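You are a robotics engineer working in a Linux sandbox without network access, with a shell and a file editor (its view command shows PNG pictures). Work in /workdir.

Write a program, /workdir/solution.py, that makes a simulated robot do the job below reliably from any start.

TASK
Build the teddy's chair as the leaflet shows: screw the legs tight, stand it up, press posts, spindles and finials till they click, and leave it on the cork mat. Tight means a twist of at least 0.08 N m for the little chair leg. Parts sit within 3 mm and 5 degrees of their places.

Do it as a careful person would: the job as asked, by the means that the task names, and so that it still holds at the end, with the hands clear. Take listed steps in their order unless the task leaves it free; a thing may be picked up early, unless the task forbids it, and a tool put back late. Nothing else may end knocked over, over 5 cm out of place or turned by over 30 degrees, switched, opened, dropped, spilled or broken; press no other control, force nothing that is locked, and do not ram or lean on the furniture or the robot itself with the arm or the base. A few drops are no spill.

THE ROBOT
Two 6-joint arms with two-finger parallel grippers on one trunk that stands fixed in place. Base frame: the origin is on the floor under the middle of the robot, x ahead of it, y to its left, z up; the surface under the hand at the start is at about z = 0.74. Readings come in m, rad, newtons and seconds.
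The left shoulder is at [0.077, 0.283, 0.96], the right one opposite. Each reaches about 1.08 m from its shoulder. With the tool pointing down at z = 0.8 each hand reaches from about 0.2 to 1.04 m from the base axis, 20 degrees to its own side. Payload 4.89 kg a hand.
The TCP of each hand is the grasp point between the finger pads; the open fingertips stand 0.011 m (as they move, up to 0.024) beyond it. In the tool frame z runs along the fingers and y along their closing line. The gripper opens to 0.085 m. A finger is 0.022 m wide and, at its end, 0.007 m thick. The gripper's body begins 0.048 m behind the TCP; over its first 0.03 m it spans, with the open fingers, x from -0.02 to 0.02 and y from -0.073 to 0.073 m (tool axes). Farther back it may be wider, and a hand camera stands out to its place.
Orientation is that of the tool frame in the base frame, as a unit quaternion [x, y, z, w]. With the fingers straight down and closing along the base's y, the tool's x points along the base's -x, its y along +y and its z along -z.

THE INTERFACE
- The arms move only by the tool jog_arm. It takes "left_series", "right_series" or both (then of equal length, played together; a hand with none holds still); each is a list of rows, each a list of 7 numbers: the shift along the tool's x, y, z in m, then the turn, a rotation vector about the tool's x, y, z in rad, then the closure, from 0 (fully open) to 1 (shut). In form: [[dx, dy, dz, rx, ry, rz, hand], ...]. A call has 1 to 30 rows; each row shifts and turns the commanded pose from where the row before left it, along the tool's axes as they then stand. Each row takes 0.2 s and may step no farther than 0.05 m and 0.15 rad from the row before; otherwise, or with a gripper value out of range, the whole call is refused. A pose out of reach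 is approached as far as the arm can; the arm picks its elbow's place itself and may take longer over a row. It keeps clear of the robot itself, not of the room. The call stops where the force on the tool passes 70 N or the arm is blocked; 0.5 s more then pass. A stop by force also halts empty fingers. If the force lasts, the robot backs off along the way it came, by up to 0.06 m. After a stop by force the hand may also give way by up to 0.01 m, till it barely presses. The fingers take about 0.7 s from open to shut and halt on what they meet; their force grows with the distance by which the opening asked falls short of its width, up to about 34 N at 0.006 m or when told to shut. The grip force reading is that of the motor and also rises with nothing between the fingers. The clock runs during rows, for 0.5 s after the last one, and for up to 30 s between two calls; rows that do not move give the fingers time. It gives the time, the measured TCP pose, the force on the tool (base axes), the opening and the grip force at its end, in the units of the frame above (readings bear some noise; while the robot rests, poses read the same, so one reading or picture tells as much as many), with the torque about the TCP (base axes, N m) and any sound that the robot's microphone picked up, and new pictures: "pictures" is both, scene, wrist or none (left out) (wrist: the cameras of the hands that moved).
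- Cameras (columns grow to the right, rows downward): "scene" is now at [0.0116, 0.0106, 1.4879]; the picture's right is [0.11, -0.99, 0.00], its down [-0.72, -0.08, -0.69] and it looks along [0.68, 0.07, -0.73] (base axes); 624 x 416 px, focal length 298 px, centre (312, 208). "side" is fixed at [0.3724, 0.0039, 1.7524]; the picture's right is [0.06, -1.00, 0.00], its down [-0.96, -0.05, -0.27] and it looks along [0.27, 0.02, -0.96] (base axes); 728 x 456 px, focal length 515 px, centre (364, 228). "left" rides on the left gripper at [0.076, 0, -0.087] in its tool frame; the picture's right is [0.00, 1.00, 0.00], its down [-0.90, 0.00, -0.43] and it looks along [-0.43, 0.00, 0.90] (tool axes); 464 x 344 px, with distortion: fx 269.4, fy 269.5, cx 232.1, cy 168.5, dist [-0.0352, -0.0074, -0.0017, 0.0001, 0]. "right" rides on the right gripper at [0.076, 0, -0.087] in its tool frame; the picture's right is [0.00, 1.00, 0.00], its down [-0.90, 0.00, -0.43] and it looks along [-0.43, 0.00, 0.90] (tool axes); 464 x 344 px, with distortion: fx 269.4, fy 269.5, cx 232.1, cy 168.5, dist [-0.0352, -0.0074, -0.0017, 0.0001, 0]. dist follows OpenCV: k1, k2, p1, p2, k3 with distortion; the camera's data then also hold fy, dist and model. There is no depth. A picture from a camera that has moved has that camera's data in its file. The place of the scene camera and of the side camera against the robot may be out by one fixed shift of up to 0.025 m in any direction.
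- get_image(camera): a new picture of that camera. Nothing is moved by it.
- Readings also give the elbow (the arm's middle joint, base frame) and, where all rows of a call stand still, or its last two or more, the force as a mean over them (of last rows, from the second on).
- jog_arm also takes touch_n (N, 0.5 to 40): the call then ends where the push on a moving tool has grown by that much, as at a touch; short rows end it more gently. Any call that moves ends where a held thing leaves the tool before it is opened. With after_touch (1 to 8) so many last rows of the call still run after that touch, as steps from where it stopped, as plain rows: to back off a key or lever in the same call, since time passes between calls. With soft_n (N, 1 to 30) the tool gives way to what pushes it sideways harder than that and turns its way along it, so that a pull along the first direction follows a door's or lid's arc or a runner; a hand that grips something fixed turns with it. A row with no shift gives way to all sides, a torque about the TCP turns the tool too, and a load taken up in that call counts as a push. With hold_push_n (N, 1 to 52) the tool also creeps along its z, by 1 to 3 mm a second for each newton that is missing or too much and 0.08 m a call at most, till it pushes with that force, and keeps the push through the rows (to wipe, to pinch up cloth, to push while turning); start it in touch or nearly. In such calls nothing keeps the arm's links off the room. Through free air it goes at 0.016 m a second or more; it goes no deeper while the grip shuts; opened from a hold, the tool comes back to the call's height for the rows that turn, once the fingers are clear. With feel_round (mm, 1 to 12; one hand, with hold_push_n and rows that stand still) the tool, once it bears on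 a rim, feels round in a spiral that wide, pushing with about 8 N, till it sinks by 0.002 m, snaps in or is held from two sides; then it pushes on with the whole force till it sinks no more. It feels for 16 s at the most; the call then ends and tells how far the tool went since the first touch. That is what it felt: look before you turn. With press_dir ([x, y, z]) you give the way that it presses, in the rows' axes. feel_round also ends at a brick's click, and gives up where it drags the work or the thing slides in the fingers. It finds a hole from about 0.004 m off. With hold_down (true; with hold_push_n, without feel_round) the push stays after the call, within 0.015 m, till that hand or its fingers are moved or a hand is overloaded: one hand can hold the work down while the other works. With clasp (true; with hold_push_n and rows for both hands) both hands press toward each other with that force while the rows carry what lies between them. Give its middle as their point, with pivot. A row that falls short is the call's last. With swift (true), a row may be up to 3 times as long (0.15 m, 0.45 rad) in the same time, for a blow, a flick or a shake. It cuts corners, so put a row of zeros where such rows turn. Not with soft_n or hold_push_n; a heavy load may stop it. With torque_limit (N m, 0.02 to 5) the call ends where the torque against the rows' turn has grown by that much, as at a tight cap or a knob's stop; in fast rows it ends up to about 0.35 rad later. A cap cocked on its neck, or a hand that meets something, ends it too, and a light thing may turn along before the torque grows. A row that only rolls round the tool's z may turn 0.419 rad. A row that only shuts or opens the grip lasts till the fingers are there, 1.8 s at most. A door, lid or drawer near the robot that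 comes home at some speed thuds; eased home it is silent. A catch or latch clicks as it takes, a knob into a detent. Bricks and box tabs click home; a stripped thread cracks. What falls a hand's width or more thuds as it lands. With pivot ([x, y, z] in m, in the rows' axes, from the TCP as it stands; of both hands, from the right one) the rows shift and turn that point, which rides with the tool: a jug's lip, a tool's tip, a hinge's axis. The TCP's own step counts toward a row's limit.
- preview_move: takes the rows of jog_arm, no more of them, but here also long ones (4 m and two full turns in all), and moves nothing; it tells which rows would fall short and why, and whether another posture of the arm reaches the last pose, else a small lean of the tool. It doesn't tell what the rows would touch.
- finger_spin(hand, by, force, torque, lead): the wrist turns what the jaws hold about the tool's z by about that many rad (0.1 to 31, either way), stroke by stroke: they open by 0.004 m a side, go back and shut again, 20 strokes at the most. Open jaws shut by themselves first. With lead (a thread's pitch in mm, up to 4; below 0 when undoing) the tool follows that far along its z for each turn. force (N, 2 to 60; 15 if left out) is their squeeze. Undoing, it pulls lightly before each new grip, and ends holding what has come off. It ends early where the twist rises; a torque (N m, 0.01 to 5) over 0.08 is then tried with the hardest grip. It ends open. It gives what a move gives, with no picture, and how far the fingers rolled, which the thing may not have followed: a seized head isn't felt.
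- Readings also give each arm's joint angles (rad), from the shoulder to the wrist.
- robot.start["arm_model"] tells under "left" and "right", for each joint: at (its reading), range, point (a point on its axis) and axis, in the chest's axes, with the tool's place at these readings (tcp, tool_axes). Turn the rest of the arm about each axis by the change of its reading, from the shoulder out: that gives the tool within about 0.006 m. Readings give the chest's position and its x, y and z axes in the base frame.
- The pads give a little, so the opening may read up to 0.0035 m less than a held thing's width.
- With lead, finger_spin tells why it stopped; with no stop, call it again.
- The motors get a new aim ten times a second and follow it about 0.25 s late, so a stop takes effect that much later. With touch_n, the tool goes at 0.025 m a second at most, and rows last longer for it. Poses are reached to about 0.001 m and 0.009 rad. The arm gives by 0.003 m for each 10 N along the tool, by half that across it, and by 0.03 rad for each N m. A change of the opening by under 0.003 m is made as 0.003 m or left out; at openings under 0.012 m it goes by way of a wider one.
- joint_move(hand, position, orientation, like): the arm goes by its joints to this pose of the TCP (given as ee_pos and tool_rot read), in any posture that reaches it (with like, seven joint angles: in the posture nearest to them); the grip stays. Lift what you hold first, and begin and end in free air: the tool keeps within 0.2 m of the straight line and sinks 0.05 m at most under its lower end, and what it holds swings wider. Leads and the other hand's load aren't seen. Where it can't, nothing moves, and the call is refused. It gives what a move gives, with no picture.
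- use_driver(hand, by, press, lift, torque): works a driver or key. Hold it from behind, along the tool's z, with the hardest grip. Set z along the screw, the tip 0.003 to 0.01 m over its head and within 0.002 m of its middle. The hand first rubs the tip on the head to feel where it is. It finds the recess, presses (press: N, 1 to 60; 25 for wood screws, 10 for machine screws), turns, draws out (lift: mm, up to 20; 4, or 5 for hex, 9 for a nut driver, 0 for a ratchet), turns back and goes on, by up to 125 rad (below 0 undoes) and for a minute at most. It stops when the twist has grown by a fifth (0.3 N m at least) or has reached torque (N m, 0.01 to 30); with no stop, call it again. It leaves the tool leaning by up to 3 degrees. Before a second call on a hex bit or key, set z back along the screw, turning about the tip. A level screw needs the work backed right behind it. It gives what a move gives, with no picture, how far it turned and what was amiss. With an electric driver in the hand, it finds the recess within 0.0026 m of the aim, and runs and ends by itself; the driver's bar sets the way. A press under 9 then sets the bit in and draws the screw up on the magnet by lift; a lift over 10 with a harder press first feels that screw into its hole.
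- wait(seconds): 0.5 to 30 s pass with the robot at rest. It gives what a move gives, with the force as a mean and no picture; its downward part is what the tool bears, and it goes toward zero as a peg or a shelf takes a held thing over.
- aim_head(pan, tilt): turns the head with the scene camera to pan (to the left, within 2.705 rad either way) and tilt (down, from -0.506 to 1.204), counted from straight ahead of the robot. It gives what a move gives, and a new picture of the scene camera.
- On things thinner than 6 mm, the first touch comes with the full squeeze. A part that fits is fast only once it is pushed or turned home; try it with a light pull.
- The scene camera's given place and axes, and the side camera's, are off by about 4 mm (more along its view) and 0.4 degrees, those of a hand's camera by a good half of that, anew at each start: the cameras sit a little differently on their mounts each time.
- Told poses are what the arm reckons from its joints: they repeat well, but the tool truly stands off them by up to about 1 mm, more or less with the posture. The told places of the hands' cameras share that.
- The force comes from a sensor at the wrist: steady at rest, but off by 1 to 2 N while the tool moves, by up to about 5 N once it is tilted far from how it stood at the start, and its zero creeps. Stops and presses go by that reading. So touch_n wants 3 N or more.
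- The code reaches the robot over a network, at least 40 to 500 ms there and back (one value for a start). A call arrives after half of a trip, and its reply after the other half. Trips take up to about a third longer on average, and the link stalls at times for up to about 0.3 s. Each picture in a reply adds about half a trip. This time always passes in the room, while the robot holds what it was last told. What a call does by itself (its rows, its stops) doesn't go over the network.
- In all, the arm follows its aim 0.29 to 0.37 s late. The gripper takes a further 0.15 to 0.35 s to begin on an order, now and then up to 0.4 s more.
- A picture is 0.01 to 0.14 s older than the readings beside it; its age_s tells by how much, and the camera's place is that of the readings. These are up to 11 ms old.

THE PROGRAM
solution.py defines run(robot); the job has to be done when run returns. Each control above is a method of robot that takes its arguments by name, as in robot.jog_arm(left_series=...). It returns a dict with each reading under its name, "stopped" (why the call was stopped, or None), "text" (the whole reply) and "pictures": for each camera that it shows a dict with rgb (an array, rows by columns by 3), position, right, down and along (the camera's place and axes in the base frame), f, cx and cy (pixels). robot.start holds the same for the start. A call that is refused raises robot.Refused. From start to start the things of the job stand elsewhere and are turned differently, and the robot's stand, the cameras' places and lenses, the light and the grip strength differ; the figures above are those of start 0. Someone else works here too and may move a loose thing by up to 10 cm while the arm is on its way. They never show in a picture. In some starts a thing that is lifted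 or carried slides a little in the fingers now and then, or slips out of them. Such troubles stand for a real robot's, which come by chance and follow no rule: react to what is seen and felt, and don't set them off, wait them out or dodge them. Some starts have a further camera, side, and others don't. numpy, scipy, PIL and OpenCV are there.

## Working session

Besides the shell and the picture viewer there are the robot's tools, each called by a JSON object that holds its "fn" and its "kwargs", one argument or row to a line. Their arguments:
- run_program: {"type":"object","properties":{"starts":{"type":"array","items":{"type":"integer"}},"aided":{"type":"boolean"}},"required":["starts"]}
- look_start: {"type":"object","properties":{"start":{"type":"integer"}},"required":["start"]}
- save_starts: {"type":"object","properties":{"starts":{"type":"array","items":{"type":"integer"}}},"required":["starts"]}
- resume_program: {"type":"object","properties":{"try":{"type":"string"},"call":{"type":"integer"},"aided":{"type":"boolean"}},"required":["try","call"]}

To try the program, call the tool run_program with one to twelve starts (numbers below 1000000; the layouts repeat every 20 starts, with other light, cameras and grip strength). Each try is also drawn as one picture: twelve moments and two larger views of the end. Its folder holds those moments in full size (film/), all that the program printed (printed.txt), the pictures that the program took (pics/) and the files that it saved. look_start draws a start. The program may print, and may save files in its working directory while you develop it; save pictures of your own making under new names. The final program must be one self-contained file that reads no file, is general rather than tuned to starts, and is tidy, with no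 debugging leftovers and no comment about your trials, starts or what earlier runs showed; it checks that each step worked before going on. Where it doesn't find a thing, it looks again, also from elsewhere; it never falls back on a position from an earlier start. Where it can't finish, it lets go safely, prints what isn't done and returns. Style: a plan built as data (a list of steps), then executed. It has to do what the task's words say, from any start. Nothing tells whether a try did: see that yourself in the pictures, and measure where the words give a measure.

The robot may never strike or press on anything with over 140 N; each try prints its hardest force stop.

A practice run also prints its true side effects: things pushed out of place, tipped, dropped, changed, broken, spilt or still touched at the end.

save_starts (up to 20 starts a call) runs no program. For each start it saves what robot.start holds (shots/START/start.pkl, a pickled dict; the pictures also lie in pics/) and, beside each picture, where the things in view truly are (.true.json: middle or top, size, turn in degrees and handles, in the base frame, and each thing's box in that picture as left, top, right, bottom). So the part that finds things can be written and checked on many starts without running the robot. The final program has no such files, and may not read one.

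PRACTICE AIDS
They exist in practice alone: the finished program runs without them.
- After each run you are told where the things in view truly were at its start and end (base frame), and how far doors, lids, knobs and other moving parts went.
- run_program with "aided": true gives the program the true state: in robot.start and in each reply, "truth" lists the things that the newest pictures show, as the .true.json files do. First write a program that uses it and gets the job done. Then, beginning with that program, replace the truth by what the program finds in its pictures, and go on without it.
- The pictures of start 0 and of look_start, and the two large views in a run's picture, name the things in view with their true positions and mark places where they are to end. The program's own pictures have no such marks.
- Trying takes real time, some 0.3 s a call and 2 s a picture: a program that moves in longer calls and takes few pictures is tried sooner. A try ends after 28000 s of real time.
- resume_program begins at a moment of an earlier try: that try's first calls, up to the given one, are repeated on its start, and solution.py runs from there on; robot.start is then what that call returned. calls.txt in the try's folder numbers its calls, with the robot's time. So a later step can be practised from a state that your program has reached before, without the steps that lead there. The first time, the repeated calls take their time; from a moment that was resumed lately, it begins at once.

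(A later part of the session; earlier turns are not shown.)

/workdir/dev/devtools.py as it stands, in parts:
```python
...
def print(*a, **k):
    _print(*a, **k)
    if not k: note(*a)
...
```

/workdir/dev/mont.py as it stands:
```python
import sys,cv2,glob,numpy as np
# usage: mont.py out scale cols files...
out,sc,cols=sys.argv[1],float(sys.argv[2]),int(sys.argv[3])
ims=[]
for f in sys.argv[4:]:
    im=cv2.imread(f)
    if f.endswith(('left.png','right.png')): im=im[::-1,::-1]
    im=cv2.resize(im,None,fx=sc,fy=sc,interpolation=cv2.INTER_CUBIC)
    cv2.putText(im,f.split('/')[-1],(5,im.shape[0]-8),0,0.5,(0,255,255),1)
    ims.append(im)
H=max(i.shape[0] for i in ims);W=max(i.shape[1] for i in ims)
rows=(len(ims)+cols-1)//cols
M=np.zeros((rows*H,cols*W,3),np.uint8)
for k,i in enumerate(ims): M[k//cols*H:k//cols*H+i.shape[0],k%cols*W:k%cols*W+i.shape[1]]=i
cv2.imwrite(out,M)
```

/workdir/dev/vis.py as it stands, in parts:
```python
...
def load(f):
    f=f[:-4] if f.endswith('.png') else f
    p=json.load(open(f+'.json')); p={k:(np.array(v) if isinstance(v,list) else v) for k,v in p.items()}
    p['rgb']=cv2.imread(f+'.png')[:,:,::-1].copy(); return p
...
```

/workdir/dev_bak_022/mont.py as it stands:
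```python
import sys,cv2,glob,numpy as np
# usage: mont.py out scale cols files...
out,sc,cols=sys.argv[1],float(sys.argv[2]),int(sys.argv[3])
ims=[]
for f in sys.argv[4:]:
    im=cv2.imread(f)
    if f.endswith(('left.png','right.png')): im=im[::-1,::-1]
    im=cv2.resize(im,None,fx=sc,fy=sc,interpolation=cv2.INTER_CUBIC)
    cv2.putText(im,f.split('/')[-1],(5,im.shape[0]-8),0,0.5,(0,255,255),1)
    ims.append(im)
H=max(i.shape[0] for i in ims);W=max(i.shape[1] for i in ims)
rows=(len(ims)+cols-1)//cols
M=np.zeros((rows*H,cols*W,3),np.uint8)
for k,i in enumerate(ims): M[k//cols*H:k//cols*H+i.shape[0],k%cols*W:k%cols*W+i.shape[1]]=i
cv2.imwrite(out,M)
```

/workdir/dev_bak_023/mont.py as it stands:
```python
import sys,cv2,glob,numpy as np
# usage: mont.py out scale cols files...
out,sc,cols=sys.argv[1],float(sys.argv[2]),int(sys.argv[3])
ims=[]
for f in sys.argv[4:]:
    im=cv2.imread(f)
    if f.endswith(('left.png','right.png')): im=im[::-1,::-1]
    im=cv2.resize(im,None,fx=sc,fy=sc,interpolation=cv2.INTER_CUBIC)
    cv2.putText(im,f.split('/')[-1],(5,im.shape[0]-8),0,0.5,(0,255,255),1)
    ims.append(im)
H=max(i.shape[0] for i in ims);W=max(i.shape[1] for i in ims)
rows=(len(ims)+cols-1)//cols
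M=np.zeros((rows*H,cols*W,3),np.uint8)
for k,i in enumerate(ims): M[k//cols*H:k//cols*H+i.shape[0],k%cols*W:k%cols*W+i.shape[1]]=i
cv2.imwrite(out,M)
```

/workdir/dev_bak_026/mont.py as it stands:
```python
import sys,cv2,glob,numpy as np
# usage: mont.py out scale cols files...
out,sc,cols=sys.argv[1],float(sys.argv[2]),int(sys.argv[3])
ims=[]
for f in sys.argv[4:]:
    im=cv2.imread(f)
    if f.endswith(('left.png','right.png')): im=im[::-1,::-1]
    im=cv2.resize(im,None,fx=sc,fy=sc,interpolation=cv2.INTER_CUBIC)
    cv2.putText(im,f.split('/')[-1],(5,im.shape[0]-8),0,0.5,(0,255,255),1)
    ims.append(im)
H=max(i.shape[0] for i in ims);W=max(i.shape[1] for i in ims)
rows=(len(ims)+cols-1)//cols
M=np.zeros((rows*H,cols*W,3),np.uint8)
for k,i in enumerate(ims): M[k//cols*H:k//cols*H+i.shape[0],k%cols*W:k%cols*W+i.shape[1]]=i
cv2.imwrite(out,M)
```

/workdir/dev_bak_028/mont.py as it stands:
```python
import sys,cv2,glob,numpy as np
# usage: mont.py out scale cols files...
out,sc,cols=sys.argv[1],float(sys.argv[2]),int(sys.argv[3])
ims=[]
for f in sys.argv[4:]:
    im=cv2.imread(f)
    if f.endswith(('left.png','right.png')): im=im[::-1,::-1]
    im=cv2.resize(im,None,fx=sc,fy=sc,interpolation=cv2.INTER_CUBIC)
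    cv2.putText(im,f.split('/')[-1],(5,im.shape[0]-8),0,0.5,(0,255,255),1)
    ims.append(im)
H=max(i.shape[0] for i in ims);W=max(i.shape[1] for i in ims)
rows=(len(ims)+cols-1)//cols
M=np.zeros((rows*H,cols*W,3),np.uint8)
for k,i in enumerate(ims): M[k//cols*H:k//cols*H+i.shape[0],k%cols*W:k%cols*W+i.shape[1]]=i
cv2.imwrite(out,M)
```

View /workdir/tmp/b.png

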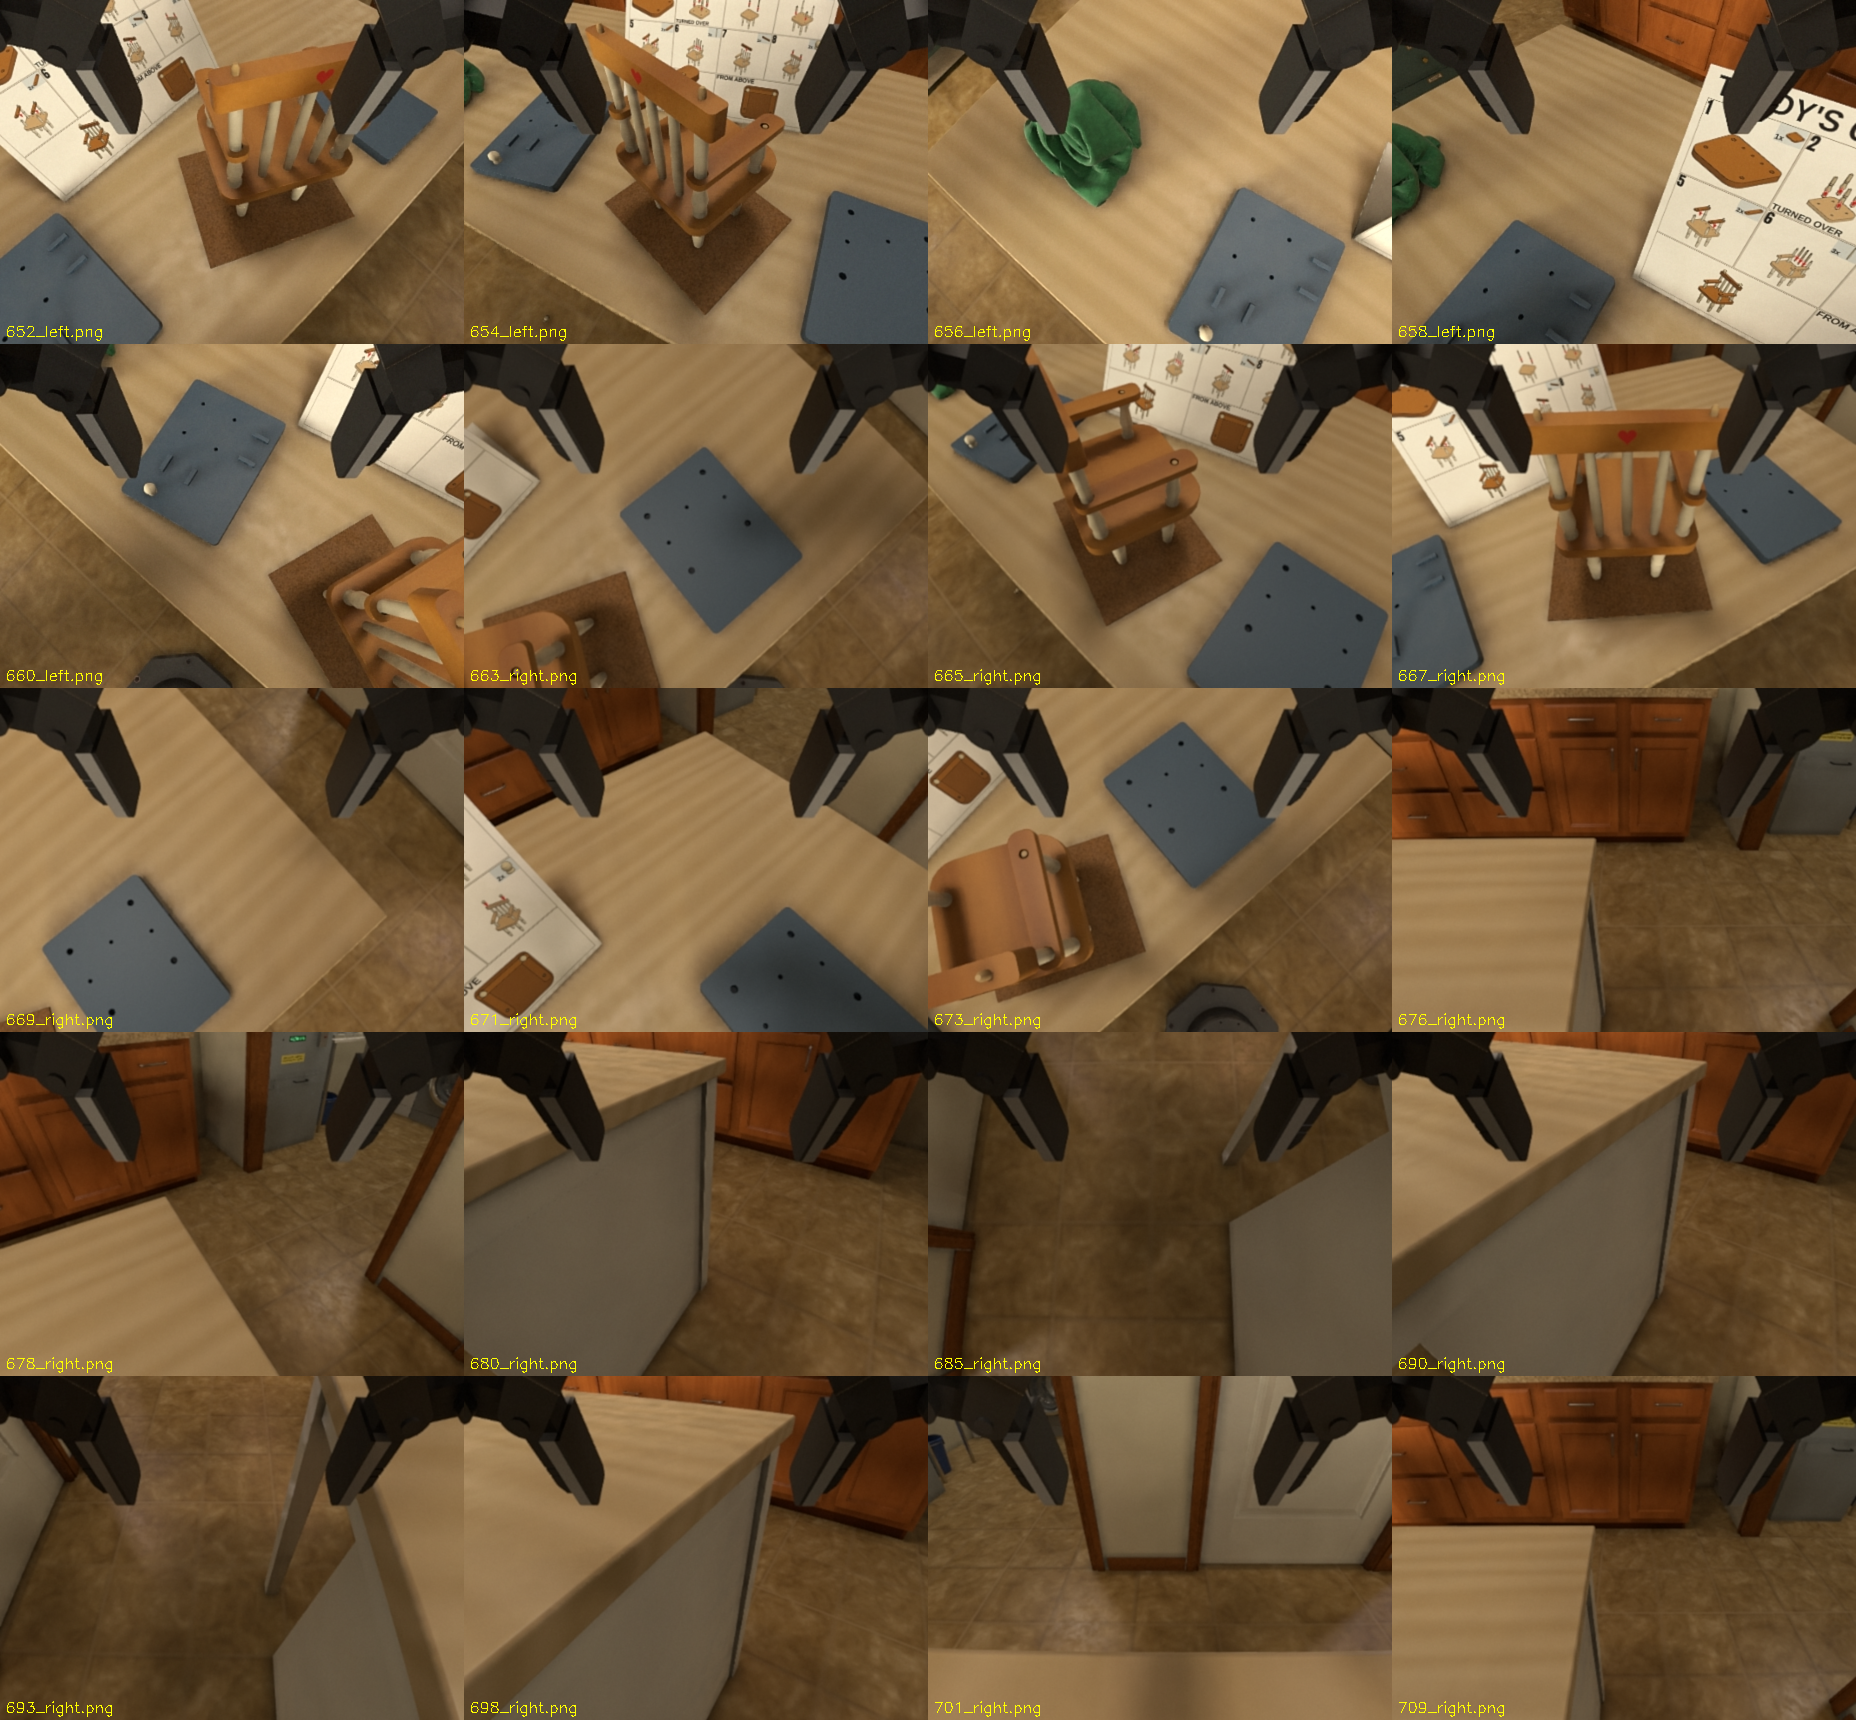

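```bash
cd /workdir && P=runs/028_start51/pics; python3 dev/mont.py tmp/b.png 1.0 4 $P/367_left.png $P/400_left.png $P/412_right.png $P/415_left.png $P/417_left.png $P/419_left.png $P/426_left.png $P/443_left.png $P/446_left.png $P/460_right.png $P/463_left.png $P/465_left.png $P/467_left.png $P/473_left.png $P/490_left.png $P/493_left.png; python3 - <<'E'
import json,glob
for n in ('400_left','443_left','446_left','490_left','493_left','619_right','630_right'):
    d=json.load(open(f'runs/028_start51/pics/{n}.json')); print(n,{k:d[k] for k in d if k in('position','time_s')})
E
```

```text
400_left {'position': [0.6784, 0.2866, 0.9634]}
443_left {'position': [0.6329, 0.2328, 0.9038]}
446_left {'position': [0.7161, 0.3764, 0.8742]}
490_left {'position': [0.6998, 0.3607, 0.9208]}
493_left {'position': [0.7105, 0.4692, 0.8783]}
619_right {'position': [0.5833, -0.0547, 1.1657]}
630_right {'position': [0.5821, -0.0532, 1.1697]}
```

View /workdir/tmp/b.png

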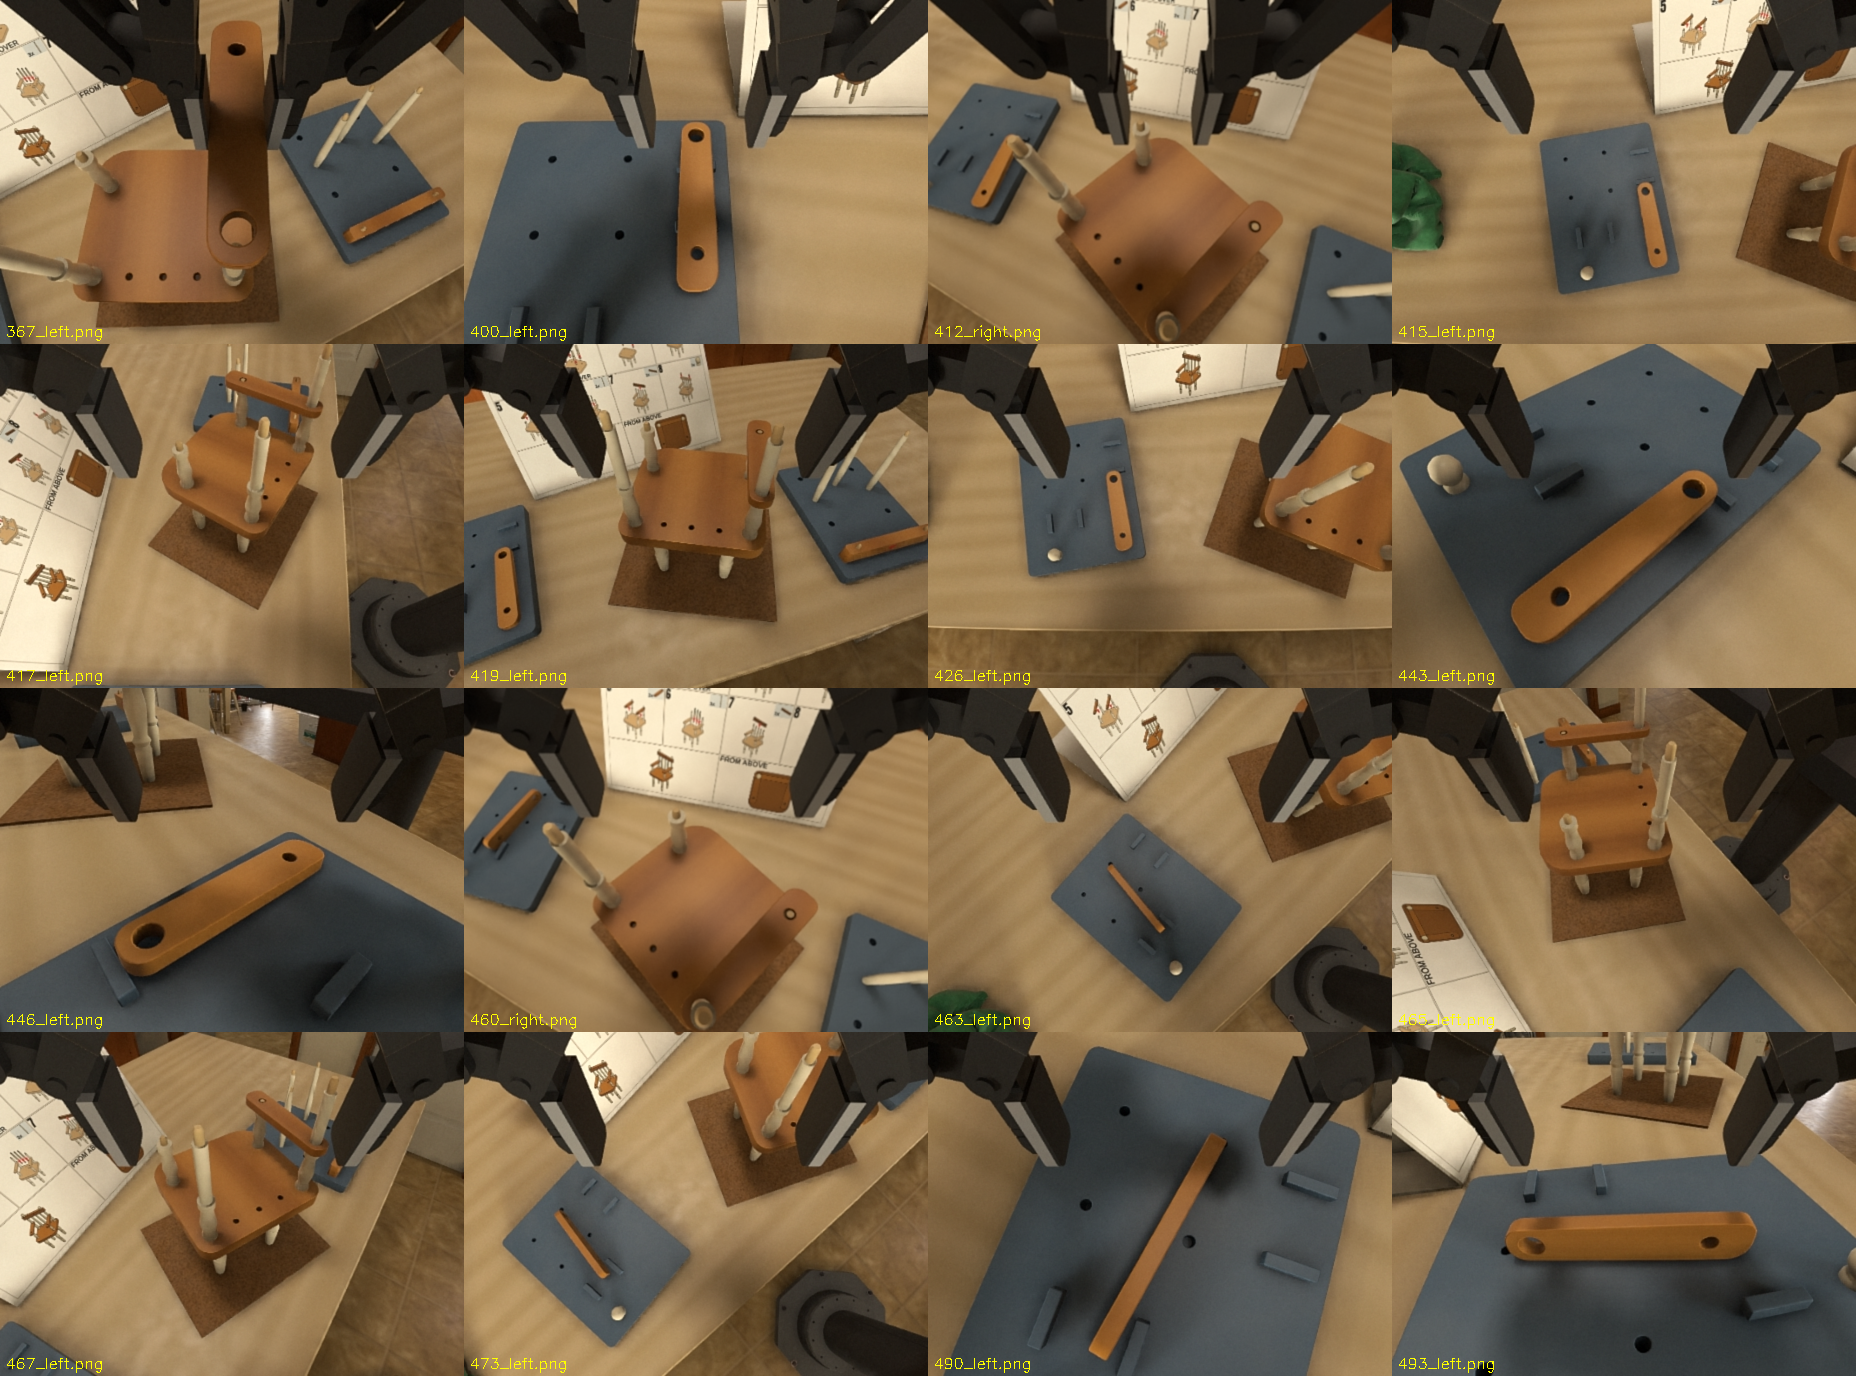

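```bash
cd /workdir && cat runs/037_start48/solution.py; cat runs/037_start48/printed.txt | head -30; sed -n 1,12p runs/028_start51/calls.txt; cat dev/devtools.py; cat dev/build.sh
```

```text
def run(robot):
    print([l for l in robot.start["text"].split("\n") if l.startswith(("left_ee", "left_tool", "left_f", "left_grip", "heard", "stop")) or ":" not in l[:30]], robot.start.get("stopped"))
['left_ee_pos: [0.6898, -0.0545, 0.8504]', 'left_tool_rot: [0.917, -0.398, -0.002, 0.004]', 'left_force: [-0.1, -0.1, -0.1]', 'left_ft_torque: [-0.13, 0.07, 0.01]', 'left_gripper_width: 0.0208', 'left_grip_force: 29.7', "left joints allow a turn about the tool's z of: [5.76, -0.175]"] None
1 2.4 s jog_arm
2 4.8 s jog_arm
3 6.0 s aim_head
4 11.8 s jog_arm
5 12.8 s jog_arm
6 22.3 s jog_arm
7 23.4 s jog_arm
8 25.8 s jog_arm
9 26.8 s jog_arm
10 30.8 s jog_arm
11 31.8 s jog_arm
12 35.9 s jog_arm


import pickle, time
np.set_printoptions(precision=2, suppress=True, linewidth=250, legacy="1.25")
DEV = {"job": None, "calls": 0, "truth": [], "t0": time.time()}
_print = print
def note(*a): _print(*a, file=open("log.txt", "a"))
def print(*a, **k):
    _print(*a, **k)
    if not k: note(*a)
def log(*a):
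    j = DEV["job"]
    note(f"#{DEV['calls']} t={j.body.readings['time_s']}", *a)
def trace(*a):
    print(f"#{DEV['calls']}", *a, file=open("trace.txt", "a"))
def _c(t): return np.array(t.get("centre", t.get("top")))
def truth(arm=None, wide=False):
    j = DEV["job"]
    if "truth" not in j.body.robot.start: return
    if arm is not None:
        f = arm.tool @ arm.held; sh = arm.load.kind.shape
        c = f([0, 0, (sh.top + sh.bottom + (8 * MM if arm.load.kind is RAIL else 0)) / 2])
        near = [t for t in DEV["truth"] if np.linalg.norm(_c(t) - c) < 0.04 and t["name"].split()[-1] == arm.load.kind.name.split()[-1]]
        seat = [t for t in DEV["truth"] if "seat" in t["name"]]
        note("    TRUEHELD", [((_c(t) - c) @ arm.tool.axes / MM, t.get("tilt")) for t in near], "seat", [((_c(t) - j.seat.origin) / MM, round(wrap(t["yaw"] + 90 - j.seat.yaw, 180), 1), t.get("tilt")) for t in seat])
        return
    r = j.body.do("get_image", camera="scene")
    c = j.seat.origin
    note("    TRUE", [(t["name"].split()[-1], [int(round(v*1000)) for v in _c(t)], t["yaw"], t.get("tilt")) for t in r["truth"] if wide or (np.hypot(*(_c(t)-c)[:2]) < 0.15 and (j.parts[-1].fitted or t["name"].split()[-1] in ("seat", "mat")))])
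_do = Body.do
def _counted(self, control, **kw):
    DEV["calls"] += 1
    r = _do(self, control, **kw)
    if r.get("truth"): DEV["truth"] = r["truth"]
    for l in r["text"].split("\n"):
        if any(w in l.lower() for w in ("sound", "click", "thud", "crack", "heard", "slid", "left the")): log("TEXT", l[:200])
    return r
Body.do = _counted
_look = Arm.look
def _saved(self, *a, **k):
    v = _look(self, *a, **k)
    pickle.dump({"side": self.side, "picture": self.body.readings["pictures"][self.side], "tool": (self.tool.origin, self.tool.axes), "mount": (self.mount.origin, self.mount.axes), "opening": self.opening, "truth": DEV["truth"], "tag": DEV.get("tag"), "state": _state()}, open(f"v{DEV['calls']:04d}.pkl", "wb"))
    return v
Arm.look = _saved
def _plain(x):
    if isinstance(x, Frame): return ("F", x.origin.tolist(), x.axes.tolist())
    if isinstance(x, np.ndarray): return ("A", x.tolist())
    if isinstance(x, Part): return ("P", DEV["job"].parts.index(x))
    if isinstance(x, dict): return {k: _plain(v) for k, v in x.items()}
    if isinstance(x, list): return [_plain(v) for v in x]
    if isinstance(x, (np.floating, np.integer, np.bool_)): return x.item()
    return x
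def _back(x):
    if isinstance(x, tuple) and x and x[0] == "F": return Frame(x[1], x[2])
    if isinstance(x, tuple) and x and x[0] == "A": return np.array(x[1])
    if isinstance(x, tuple) and x and x[0] == "P": return DEV["job"].parts[x[1]]
    if isinstance(x, dict): return {k: _back(v) for k, v in x.items()}
    if isinstance(x, list): return [_back(v) for v in x]
    return x
def _true_of(part, near=None):
    j = DEV["job"]
    word = {"short post": "arm post"}.get(part.kind.name, part.kind.name)
    T = [t for t in DEV["truth"] if word in t["name"]]
    others = [j.frame_of(p)(p.kind.shape.centre) for p in j.parts if p.kind is part.kind and p is not part]
    return [t for t in T if all(np.linalg.norm(_c(t) - o) > 0.012 for o in others)]
def true_part(part, frame):
    if "truth" not in DEV["job"].body.robot.start: return
    if frame is None:
        DEV["job"].body.do("get_image", camera="scene")
        T = _true_of(part) or DEV.get("seen", {}).get(part.kind.name, [])
        if T: note("    TRUELOST", DEV["job"].parts.index(part), T[0])
        return
    c = frame(part.kind.shape.centre + UP * 4 * MM * (part.kind is RAIL))
    note("    TRUEPART", [((_c(t) - c) / MM, t["yaw"], t.get("tilt")) for t in _true_of(part) if np.linalg.norm(_c(t) - c) < 0.05], "mine", c / MM, frame.axes @ part.kind.lengthwise, round(frame.tilt))
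_suspects, _about = Finder.suspects, Finder.look_about
def _tagged_suspects(self, part):
    DEV["hunting"], DEV["seen"] = part, {}
    try: return _suspects(self, part)
    finally: DEV["hunting"] = None
def _tagged_about(self, arm, place):
    part = DEV.get("hunting")
    DEV["tag"] = ("wide", self.parts.index(part)) if part else None
    try:
        v = _about(self, arm, place)
        if part and _true_of(part): DEV["seen"][part.kind.name] = _true_of(part)
        return v
    finally: DEV["tag"] = None
Finder.suspects, Finder.look_about = _tagged_suspects, _tagged_about
_carry, _move = Bench.carry, Arm.move
def _carrying(self, arm, target):
    DEV["carrying"] = arm
    try: _carry(self, arm, target)
    finally: DEV["carrying"] = None
def _dropping(self, *stops, **kw):
    """DEV["drops"]: part index -> share of the way to the chair at which the hand lets go"""
    j = DEV["job"]; k = j.parts.index(self.load) if self.load else None
    if DEV.get("carrying") is not self or k not in DEV.get("drops", {}): return _move(self, *stops, **kw)
    share = DEV["drops"].pop(k)
    stops = [self.tool, *stops]
    rows = sum((self.rows(a, b) for a, b in zip(stops, stops[1:])), [])
    n = min(len(rows), int(share * (len(rows) + 1)))
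    opened = 1 - (self.opening + 0.012) / 0.085
    rows = (rows + [self.row()] * 4)[:n + 4]
    rows = rows[:max(n - 1, 0)] + [r[:6] + [opened] for r in rows[max(n - 1, 0):]]
    log("INJECT", k, share, n)
    if len(rows) > 30: self.body.do("jog_arm", **{self.side + "_series": rows[:-20]}); rows = rows[-20:]
    self.body.do("jog_arm", **{self.side + "_series": rows})
    self.body.do("jog_arm", **{self.side + "_series": [self.row()[:6] + [opened]] * 4})
    self.body.do("jog_arm", **{self.side + "_series": [self.row()]})
    raise Trouble("DEV drop")
Bench.carry, Arm.move = _carrying, _dropping
_pick, _grip, _hold = Handler.pick, Arm.grip, Arm.take_hold
def _sliding_pick(self, part):
    """DEV["slides"]: part index -> mm by which the hand takes the rod too high"""
    DEV["slide"] = DEV.get("slides", {}).pop(self.parts.index(part), 0) * MM
    try: _pick(self, part)
    finally: DEV["slide"] = 0
def _sliding_grip(self, opening):
    if DEV.get("slide") and opening == 0:
        self.slide(UP * DEV["slide"], 0.01); log("INJECT slide", DEV["slide"])
        _grip(self, 0); return next(p for p in DEV["job"].parts if not p.fitted).kind.width
    return _grip(self, opening)
def _sliding_hold(self, part, frame, grip):
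    _hold(self, part, frame.raised(DEV.get("slide", 0)), grip)
Handler.pick, Arm.grip, Arm.take_hold = _sliding_pick, _sliding_grip, _sliding_hold
def _fields(o, skip): return {k: _plain(v) for k, v in vars(o).items() if k not in skip}
def _state():
    j = DEV["job"]
    return {"job": _fields(j, ("body", "left", "right", "arms", "parts")), "left": _fields(j.left, ("body",)), "right": _fields(j.right, ("body",)),
            "parts": [_fields(p, ("kind", "slot", "home", "tray")) for p in j.parts]}
def _load(job, state):
    DEV["job"] = job
    for o, d in [(job, state["job"]), (job.left, state["left"]), (job.right, state["right"]), *zip(job.parts, state["parts"])]:
        for k, v in d.items(): setattr(o, k, _back(v))
def checkpoint(index):
    open(f"state_{DEV['calls']:04d}.txt", "w").write(repr((DEV["calls"], index, _state())))
def restore(job):
    DEV["job"] = job
    if "setup" in DEV: DEV["setup"](job)
    if STATE is None: return 0
    DEV["calls"], index, state = STATE
    _load(job, state)
    if job.standing and job.place is None: job.place = job.seat
    return index
Frame.__repr__ = lambda self: f"{np.round(self.origin / MM, 1)} mm, yaw {self.yaw:.2f}, tilt {self.tilt:.2f}"
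def run(robot):
    job = Job(robot)
    plan = make_plan(job)
    start = restore(job)
    for index, step in enumerate(plan):
        if index < start: continue
        DEV["index"] = index
        log("STEP", index, step.name)
        if not carry_out(job, step):
            carry_out(job, Step("let go", job.stand_down, ()), troubled=True)
            print("Not done:", "; ".join(step.name for step in plan[index:]))
            return
        checkpoint(index + 1)
        if index >= DEV.get("last", 99): return
    print("The chair is built and stands on the mat.")
#!/bin/bash
# build.sh [statefile] [tail.py]
cd /workdir
{ cat dev/p[0-9]*.py dev/devtools.py; if [ -n "$1" ]; then echo "STATE = $(cat $1)"; else echo "STATE = None"; fi; [ -n "$2" ] && cat $2; } > solution.py
python3 -m py_compile solution.py && echo built
```

```bash
cd /workdir && cp solution.py tmp/sol_keep.py && cat > tmp/probe.py <<'E'
def run(robot):
    s = robot.start
    print({k: s[k] for k in s if k.startswith("right_") and "joint" not in k and "elbow" not in k}, s.get("stopped"))
    r = robot.get_image(camera="scene")
    for t in r.get("truth", []):
        if any(w in t["name"] for w in ("rail", "back post", "spindle", "seat")):
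            print(t["name"], t.get("centre", t.get("top")), t["yaw"], t.get("tilt"))
E
cp tmp/probe.py solution.py; python3 - <<'E'
import json,glob,os
for f in sorted(glob.glob('runs/028_start51/pics/*.json'),key=lambda f:int(os.path.basename(f).split('_')[0])):
    n=int(os.path.basename(f).split('_')[0])
    if 590<n<645: print(f,json.load(open(f)))
E
```

```text
runs/028_start51/pics/592_right.json {'position': [0.655, -0.304, 1.0284], 'right': [0.0053, 1.0, -0.0021], 'down': [0.9043, -0.004, 0.4269], 'along': [0.4269, -0.0042, -0.9043], 'f': 269.4, 'cx': 232.1, 'cy': 168.5, 'fy': 269.5, 'dist': [-0.0352, -0.0074, -0.0017, 0.0001, 0], 'model': 'radial', 'age_s': 0.05}
runs/028_start51/pics/599_right.json {'position': [0.5698, -0.0817, 1.1243], 'right': [-0.9247, 0.3806, 0.0016], 'down': [0.3449, 0.8361, 0.4266], 'along': [0.1611, 0.3951, -0.9044], 'f': 269.4, 'cx': 232.1, 'cy': 168.5, 'fy': 269.5, 'dist': [-0.0352, -0.0074, -0.0017, 0.0001, 0], 'model': 'radial', 'age_s': 0.051}
runs/028_start51/pics/612_right.json {'position': [0.5798, -0.2276, 0.9582], 'right': [0.9999, -0.0107, 0.0002], 'down': [-0.0098, -0.9019, 0.4318], 'along': [-0.0044, -0.4317, -0.9019], 'f': 269.4, 'cx': 232.1, 'cy': 168.5, 'fy': 269.5, 'dist': [-0.0352, -0.0074, -0.0017, 0.0001, 0], 'model': 'radial', 'age_s': 0.042}
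runs/028_start51/pics/619_right.json {'position': [0.5833, -0.0547, 1.1657], 'right': [-0.9222, 0.3866, 0.0046], 'down': [0.3499, 0.8296, 0.4351], 'along': [0.1643, 0.4029, -0.9004], 'f': 269.4, 'cx': 232.1, 'cy': 168.5, 'fy': 269.5, 'dist': [-0.0352, -0.0074, -0.0017, 0.0001, 0], 'model': 'radial', 'age_s': 0.028}
runs/028_start51/pics/630_right.json {'position': [0.5821, -0.0532, 1.1697], 'right': [-0.9222, 0.3868, 0.0004], 'down': [0.3497, 0.8333, 0.4282], 'along': [0.1653, 0.395, -0.9037], 'f': 269.4, 'cx': 232.1, 'cy': 168.5, 'fy': 269.5, 'dist': [-0.0352, -0.0074, -0.0017, 0.0001, 0], 'model': 'radial', 'age_s': 0.039}
runs/028_start51/pics/641_left.json {'position': [0.5308, 0.2827, 0.9561], 'right': [-0.1768, 0.9843, -0.0024], 'down': [0.8866, 0.1603, 0.434], 'along': [0.4275, 0.0747, -0.9009], 'f': 269.4, 'cx': 232.1, 'cy': 168.5, 'fy': 269.5, 'dist': [-0.0352, -0.0074, -0.0017, 0.0001, 0], 'model': 'radial', 'age_s': 0.022}
runs/028_start51/pics/643_left.json {'position': [0.6461, 0.3491, 1.1036], 'right': [-0.1751, 0.9846, 0.0028], 'down': [0.9683, 0.1716, 0.1816], 'along': [0.1784, 0.0346, -0.9834], 'f': 269.4, 'cx': 232.1, 'cy': 168.5, 'fy': 269.5, 'dist': [-0.0352, -0.0074, -0.0017, 0.0001, 0], 'model': 'radial', 'age_s': 0.025}
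```

{"fn": "resume_program", "kwargs": {
  "try": "028_start51",
  "call": 565,
  "aided": true
}}

```text
start 51: the program ran to its end; ended at 1344 s after 1 calls; force stops 0; side effects: wc finial1 on the floor; wc crest is still touched; picture: runs/038_start51/film.png
truly, at the start (base frame, m): cork mat top [0.66, -0.006, 0.744], turned -111.0 degrees; little chair seat middle [0.66, -0.006, 0.753], turned 69.0 degrees; armrest middle [0.751, 0.299, 0.773], turned -80.0 degrees; armrest middle [0.647, 0.37, 0.773], turned 10.0 degrees; top rail middle [0.58, -0.305, 0.777], turned -90.0 degrees; little chair leg middle [0.769, 0.427, 0.818], turned -80.0 degrees; little chair leg middle [0.78, 0.363, 0.818], turned -80.0 degrees; little chair leg middle [0.705, 0.416, 0.818], turned -80.0 degrees; little chair leg middle [0.716, 0.352, 0.818], turned -80.0 degrees; back post middle [0.76, -0.245, 0.824], turned -90.0 degrees; back post middle [0.76, -0.365, 0.824], turned -90.0 degrees; short arm post middle [0.645, -0.245, 0.789], turned -90.0 degrees; short arm post middle [0.645, -0.365, 0.789], turned -90.0 degrees; back spindle middle [0.703, -0.245, 0.821], turned -90.0 degrees; back spindle middle [0.73, -0.305, 0.821], turned -90.0 degrees; back spindle middle [0.703, -0.365, 0.821], turned -90.0 degrees
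truly, at the end (base frame, m): cork mat top [0.662, -0.006, 0.744], turned -111.0 degrees; little chair seat middle [0.666, -0.005, 0.878], turned 68.0 degrees; armrest middle [0.684, 0.058, 0.952], turned -112.0 degrees; armrest middle [0.634, -0.064, 0.952], turned 68.0 degrees; top rail middle [0.611, 0.017, 1.029], turned 67.0 degrees; little chair leg middle [0.645, 0.055, 0.811], turned -119.0 degrees; little chair leg middle [0.686, -0.066, 0.811], turned -122.0 degrees; little chair leg middle [0.609, -0.034, 0.811], turned -123.0 degrees; little chair leg middle [0.723, 0.023, 0.811], turned -121.0 degrees; back post middle [0.637, 0.078, 0.951], turned -112.0 degrees; back post middle [0.587, -0.044, 0.951], turned -112.0 degrees; short arm post middle [0.723, 0.042, 0.916], turned 158.0 degrees; short arm post middle [0.673, -0.08, 0.916], turned -22.0 degrees; back spindle middle [0.624, 0.046, 0.949], turned -23.0 degrees; back spindle middle [0.6, -0.013, 0.949], turned -22.0 degrees; back spindle middle [0.612, 0.017, 0.949], turned -23.0 degrees
{'right_ee_pos': [0.611, 0.0156, 1.0451], 'right_tool_rot': [-0.554, 0.832, -0.002, 0.003], 'right_force': [-1.0, -0.4, 1.1], 'right_ft_torque': [0.12, -0.16, 0.02], 'right_gripper_width': 0.018, 'right_grip_force': 30.2} stopped in row 14 (right hand): the force on the tool changed by as much as was asked; the commanded pose now lies on the row's line, as far along as the tool got
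little chair seat [0.666, -0.005, 0.878] 68.0 0
top rail [0.611, 0.016, 1.029] 67.0 0
back post [0.637, 0.078, 0.951] -112.0 0
back post [0.587, -0.044, 0.951] -112.0 0
back spindle [0.624, 0.046, 0.949] -23.0 0
back spindle [0.6, -0.013, 0.949] -22.0 0
back spindle [0.612, 0.017, 0.949] -23.0 0
```

{"fn": "resume_program", "kwargs": {
  "try": "028_start51",
  "call": 590,
  "aided": true
}}

```text
start 51: the program ran to its end; ended at 1398 s after 1 calls; force stops 0; side effects: wc finial1 on the floor; picture: runs/039_start51/film.png
truly, at the start (base frame, m): cork mat top [0.66, -0.006, 0.744], turned -111.0 degrees; little chair seat middle [0.66, -0.006, 0.753], turned 69.0 degrees; armrest middle [0.751, 0.299, 0.773], turned -80.0 degrees; armrest middle [0.647, 0.37, 0.773], turned 10.0 degrees; top rail middle [0.58, -0.305, 0.777], turned -90.0 degrees; little chair leg middle [0.769, 0.427, 0.818], turned -80.0 degrees; little chair leg middle [0.78, 0.363, 0.818], turned -80.0 degrees; little chair leg middle [0.705, 0.416, 0.818], turned -80.0 degrees; little chair leg middle [0.716, 0.352, 0.818], turned -80.0 degrees; back post middle [0.76, -0.245, 0.824], turned -90.0 degrees; back post middle [0.76, -0.365, 0.824], turned -90.0 degrees; short arm post middle [0.645, -0.245, 0.789], turned -90.0 degrees; short arm post middle [0.645, -0.365, 0.789], turned -90.0 degrees; back spindle middle [0.703, -0.245, 0.821], turned -90.0 degrees; back spindle middle [0.73, -0.305, 0.821], turned -90.0 degrees; back spindle middle [0.703, -0.365, 0.821], turned -90.0 degrees
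truly, at the end (base frame, m): cork mat top [0.662, -0.006, 0.744], turned -111.0 degrees; little chair seat middle [0.666, -0.005, 0.878], turned 68.0 degrees; armrest middle [0.684, 0.058, 0.952], turned -112.0 degrees; armrest middle [0.634, -0.064, 0.952], turned 68.0 degrees; top rail middle [0.613, 0.017, 1.029], turned 68.0 degrees; little chair leg middle [0.645, 0.055, 0.811], turned -119.0 degrees; little chair leg middle [0.686, -0.066, 0.811], turned -122.0 degrees; little chair leg middle [0.609, -0.034, 0.811], turned -123.0 degrees; back post middle [0.637, 0.078, 0.951], turned -112.0 degrees; back post middle [0.587, -0.044, 0.951], turned -112.0 degrees; short arm post middle [0.723, 0.042, 0.916], turned 158.0 degrees; short arm post middle [0.673, -0.08, 0.916], turned -22.0 degrees; back spindle middle [0.624, 0.046, 0.949], turned -23.0 degrees; back spindle middle [0.6, -0.013, 0.949], turned -22.0 degrees; back spindle middle [0.612, 0.017, 0.949], turned -23.0 degrees; finial middle [0.59, 0.385, 0.772], turned -80.0 degrees
{'right_ee_pos': [0.5007, -0.5007, 1.0842], 'right_tool_rot': [-0.001, 1.0, -0.004, 0.0], 'right_force': [-1.2, 0.7, -0.2], 'right_ft_torque': [-0.11, -0.17, -0.01], 'right_gripper_width': 0.0324, 'right_grip_force': 0.1} None
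little chair seat [0.666, -0.005, 0.878] 68.0 0
top rail [0.613, 0.017, 1.029] 68.0 0
back post [0.637, 0.078, 0.951] -112.0 0
back post [0.587, -0.044, 0.951] -112.0 0
back spindle [0.624, 0.046, 0.949] -23.0 0
back spindle [0.6, -0.013, 0.949] -22.0 0
back spindle [0.612, 0.017, 0.949] -23.0 0
```

```bash
cd /workdir && cp tmp/sol_keep.py solution.py; cat tmp/drops.py | head -40; grep -c "lost what" runs/*/printed.txt | grep -v ":0" ; grep -h "lost what" runs/*/printed.txt | sed 's/.*(\(.*\)).*/\1/' | sort | uniq -c
```

```text
import re,glob
for d in sorted(glob.glob('runs/0[12][0-9]_start*')):
    try: L=open(d+'/log.txt').read().split('\n')
    except: continue
    last=None;step=None
    for i,l in enumerate(L):
        m=re.match(r'#(\d+) t=([\d.]+) (\w+)(.*)',l)
        if not m: continue
        if m[3]=='STEP': step=m[4]
        if m[3] in('grip','taken'): tg=float(m[2]); kind=m[3]
        if 'left the tool' in l:
            lost=next((x for x in L[i:i+60] if 'TRUELOST' in x),'')
            c=re.search(r"'centre': (\[.*?\]).*'tilt': (\d+)",lost)
            print(d[5:],step[:34],'| after',kind,round(float(m[2])-tg,1),'last',last,re.search(r'row \d+',l)[0] if 'row' in l else '', c and (c[1],c[2]))
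        if m[3]!='TEXT': last=m[3]+(m[4][:3] if m[3]=='carry' else '')
runs/017_start0/printed.txt:1
runs/018_start2/printed.txt:1
runs/019_start11/printed.txt:1
runs/019_start14/printed.txt:1
runs/019_start8/printed.txt:1
runs/019_start9/printed.txt:2
runs/022_start0/printed.txt:1
runs/022_start11/printed.txt:1
runs/022_start6/printed.txt:1
runs/022_start9/printed.txt:1
runs/023_start23/printed.txt:3
runs/023_start27/printed.txt:1
runs/023_start30/printed.txt:2
runs/023_start32/printed.txt:1
runs/026_start35/printed.txt:1
runs/026_start44/printed.txt:1
runs/028_start51/printed.txt:2
      2 arm post
      3 armrest
      2 back post
      5 leg
      1 look the chair over: the left hand lost what it held
      4 short post
      3 spindle
      2 top rail
```

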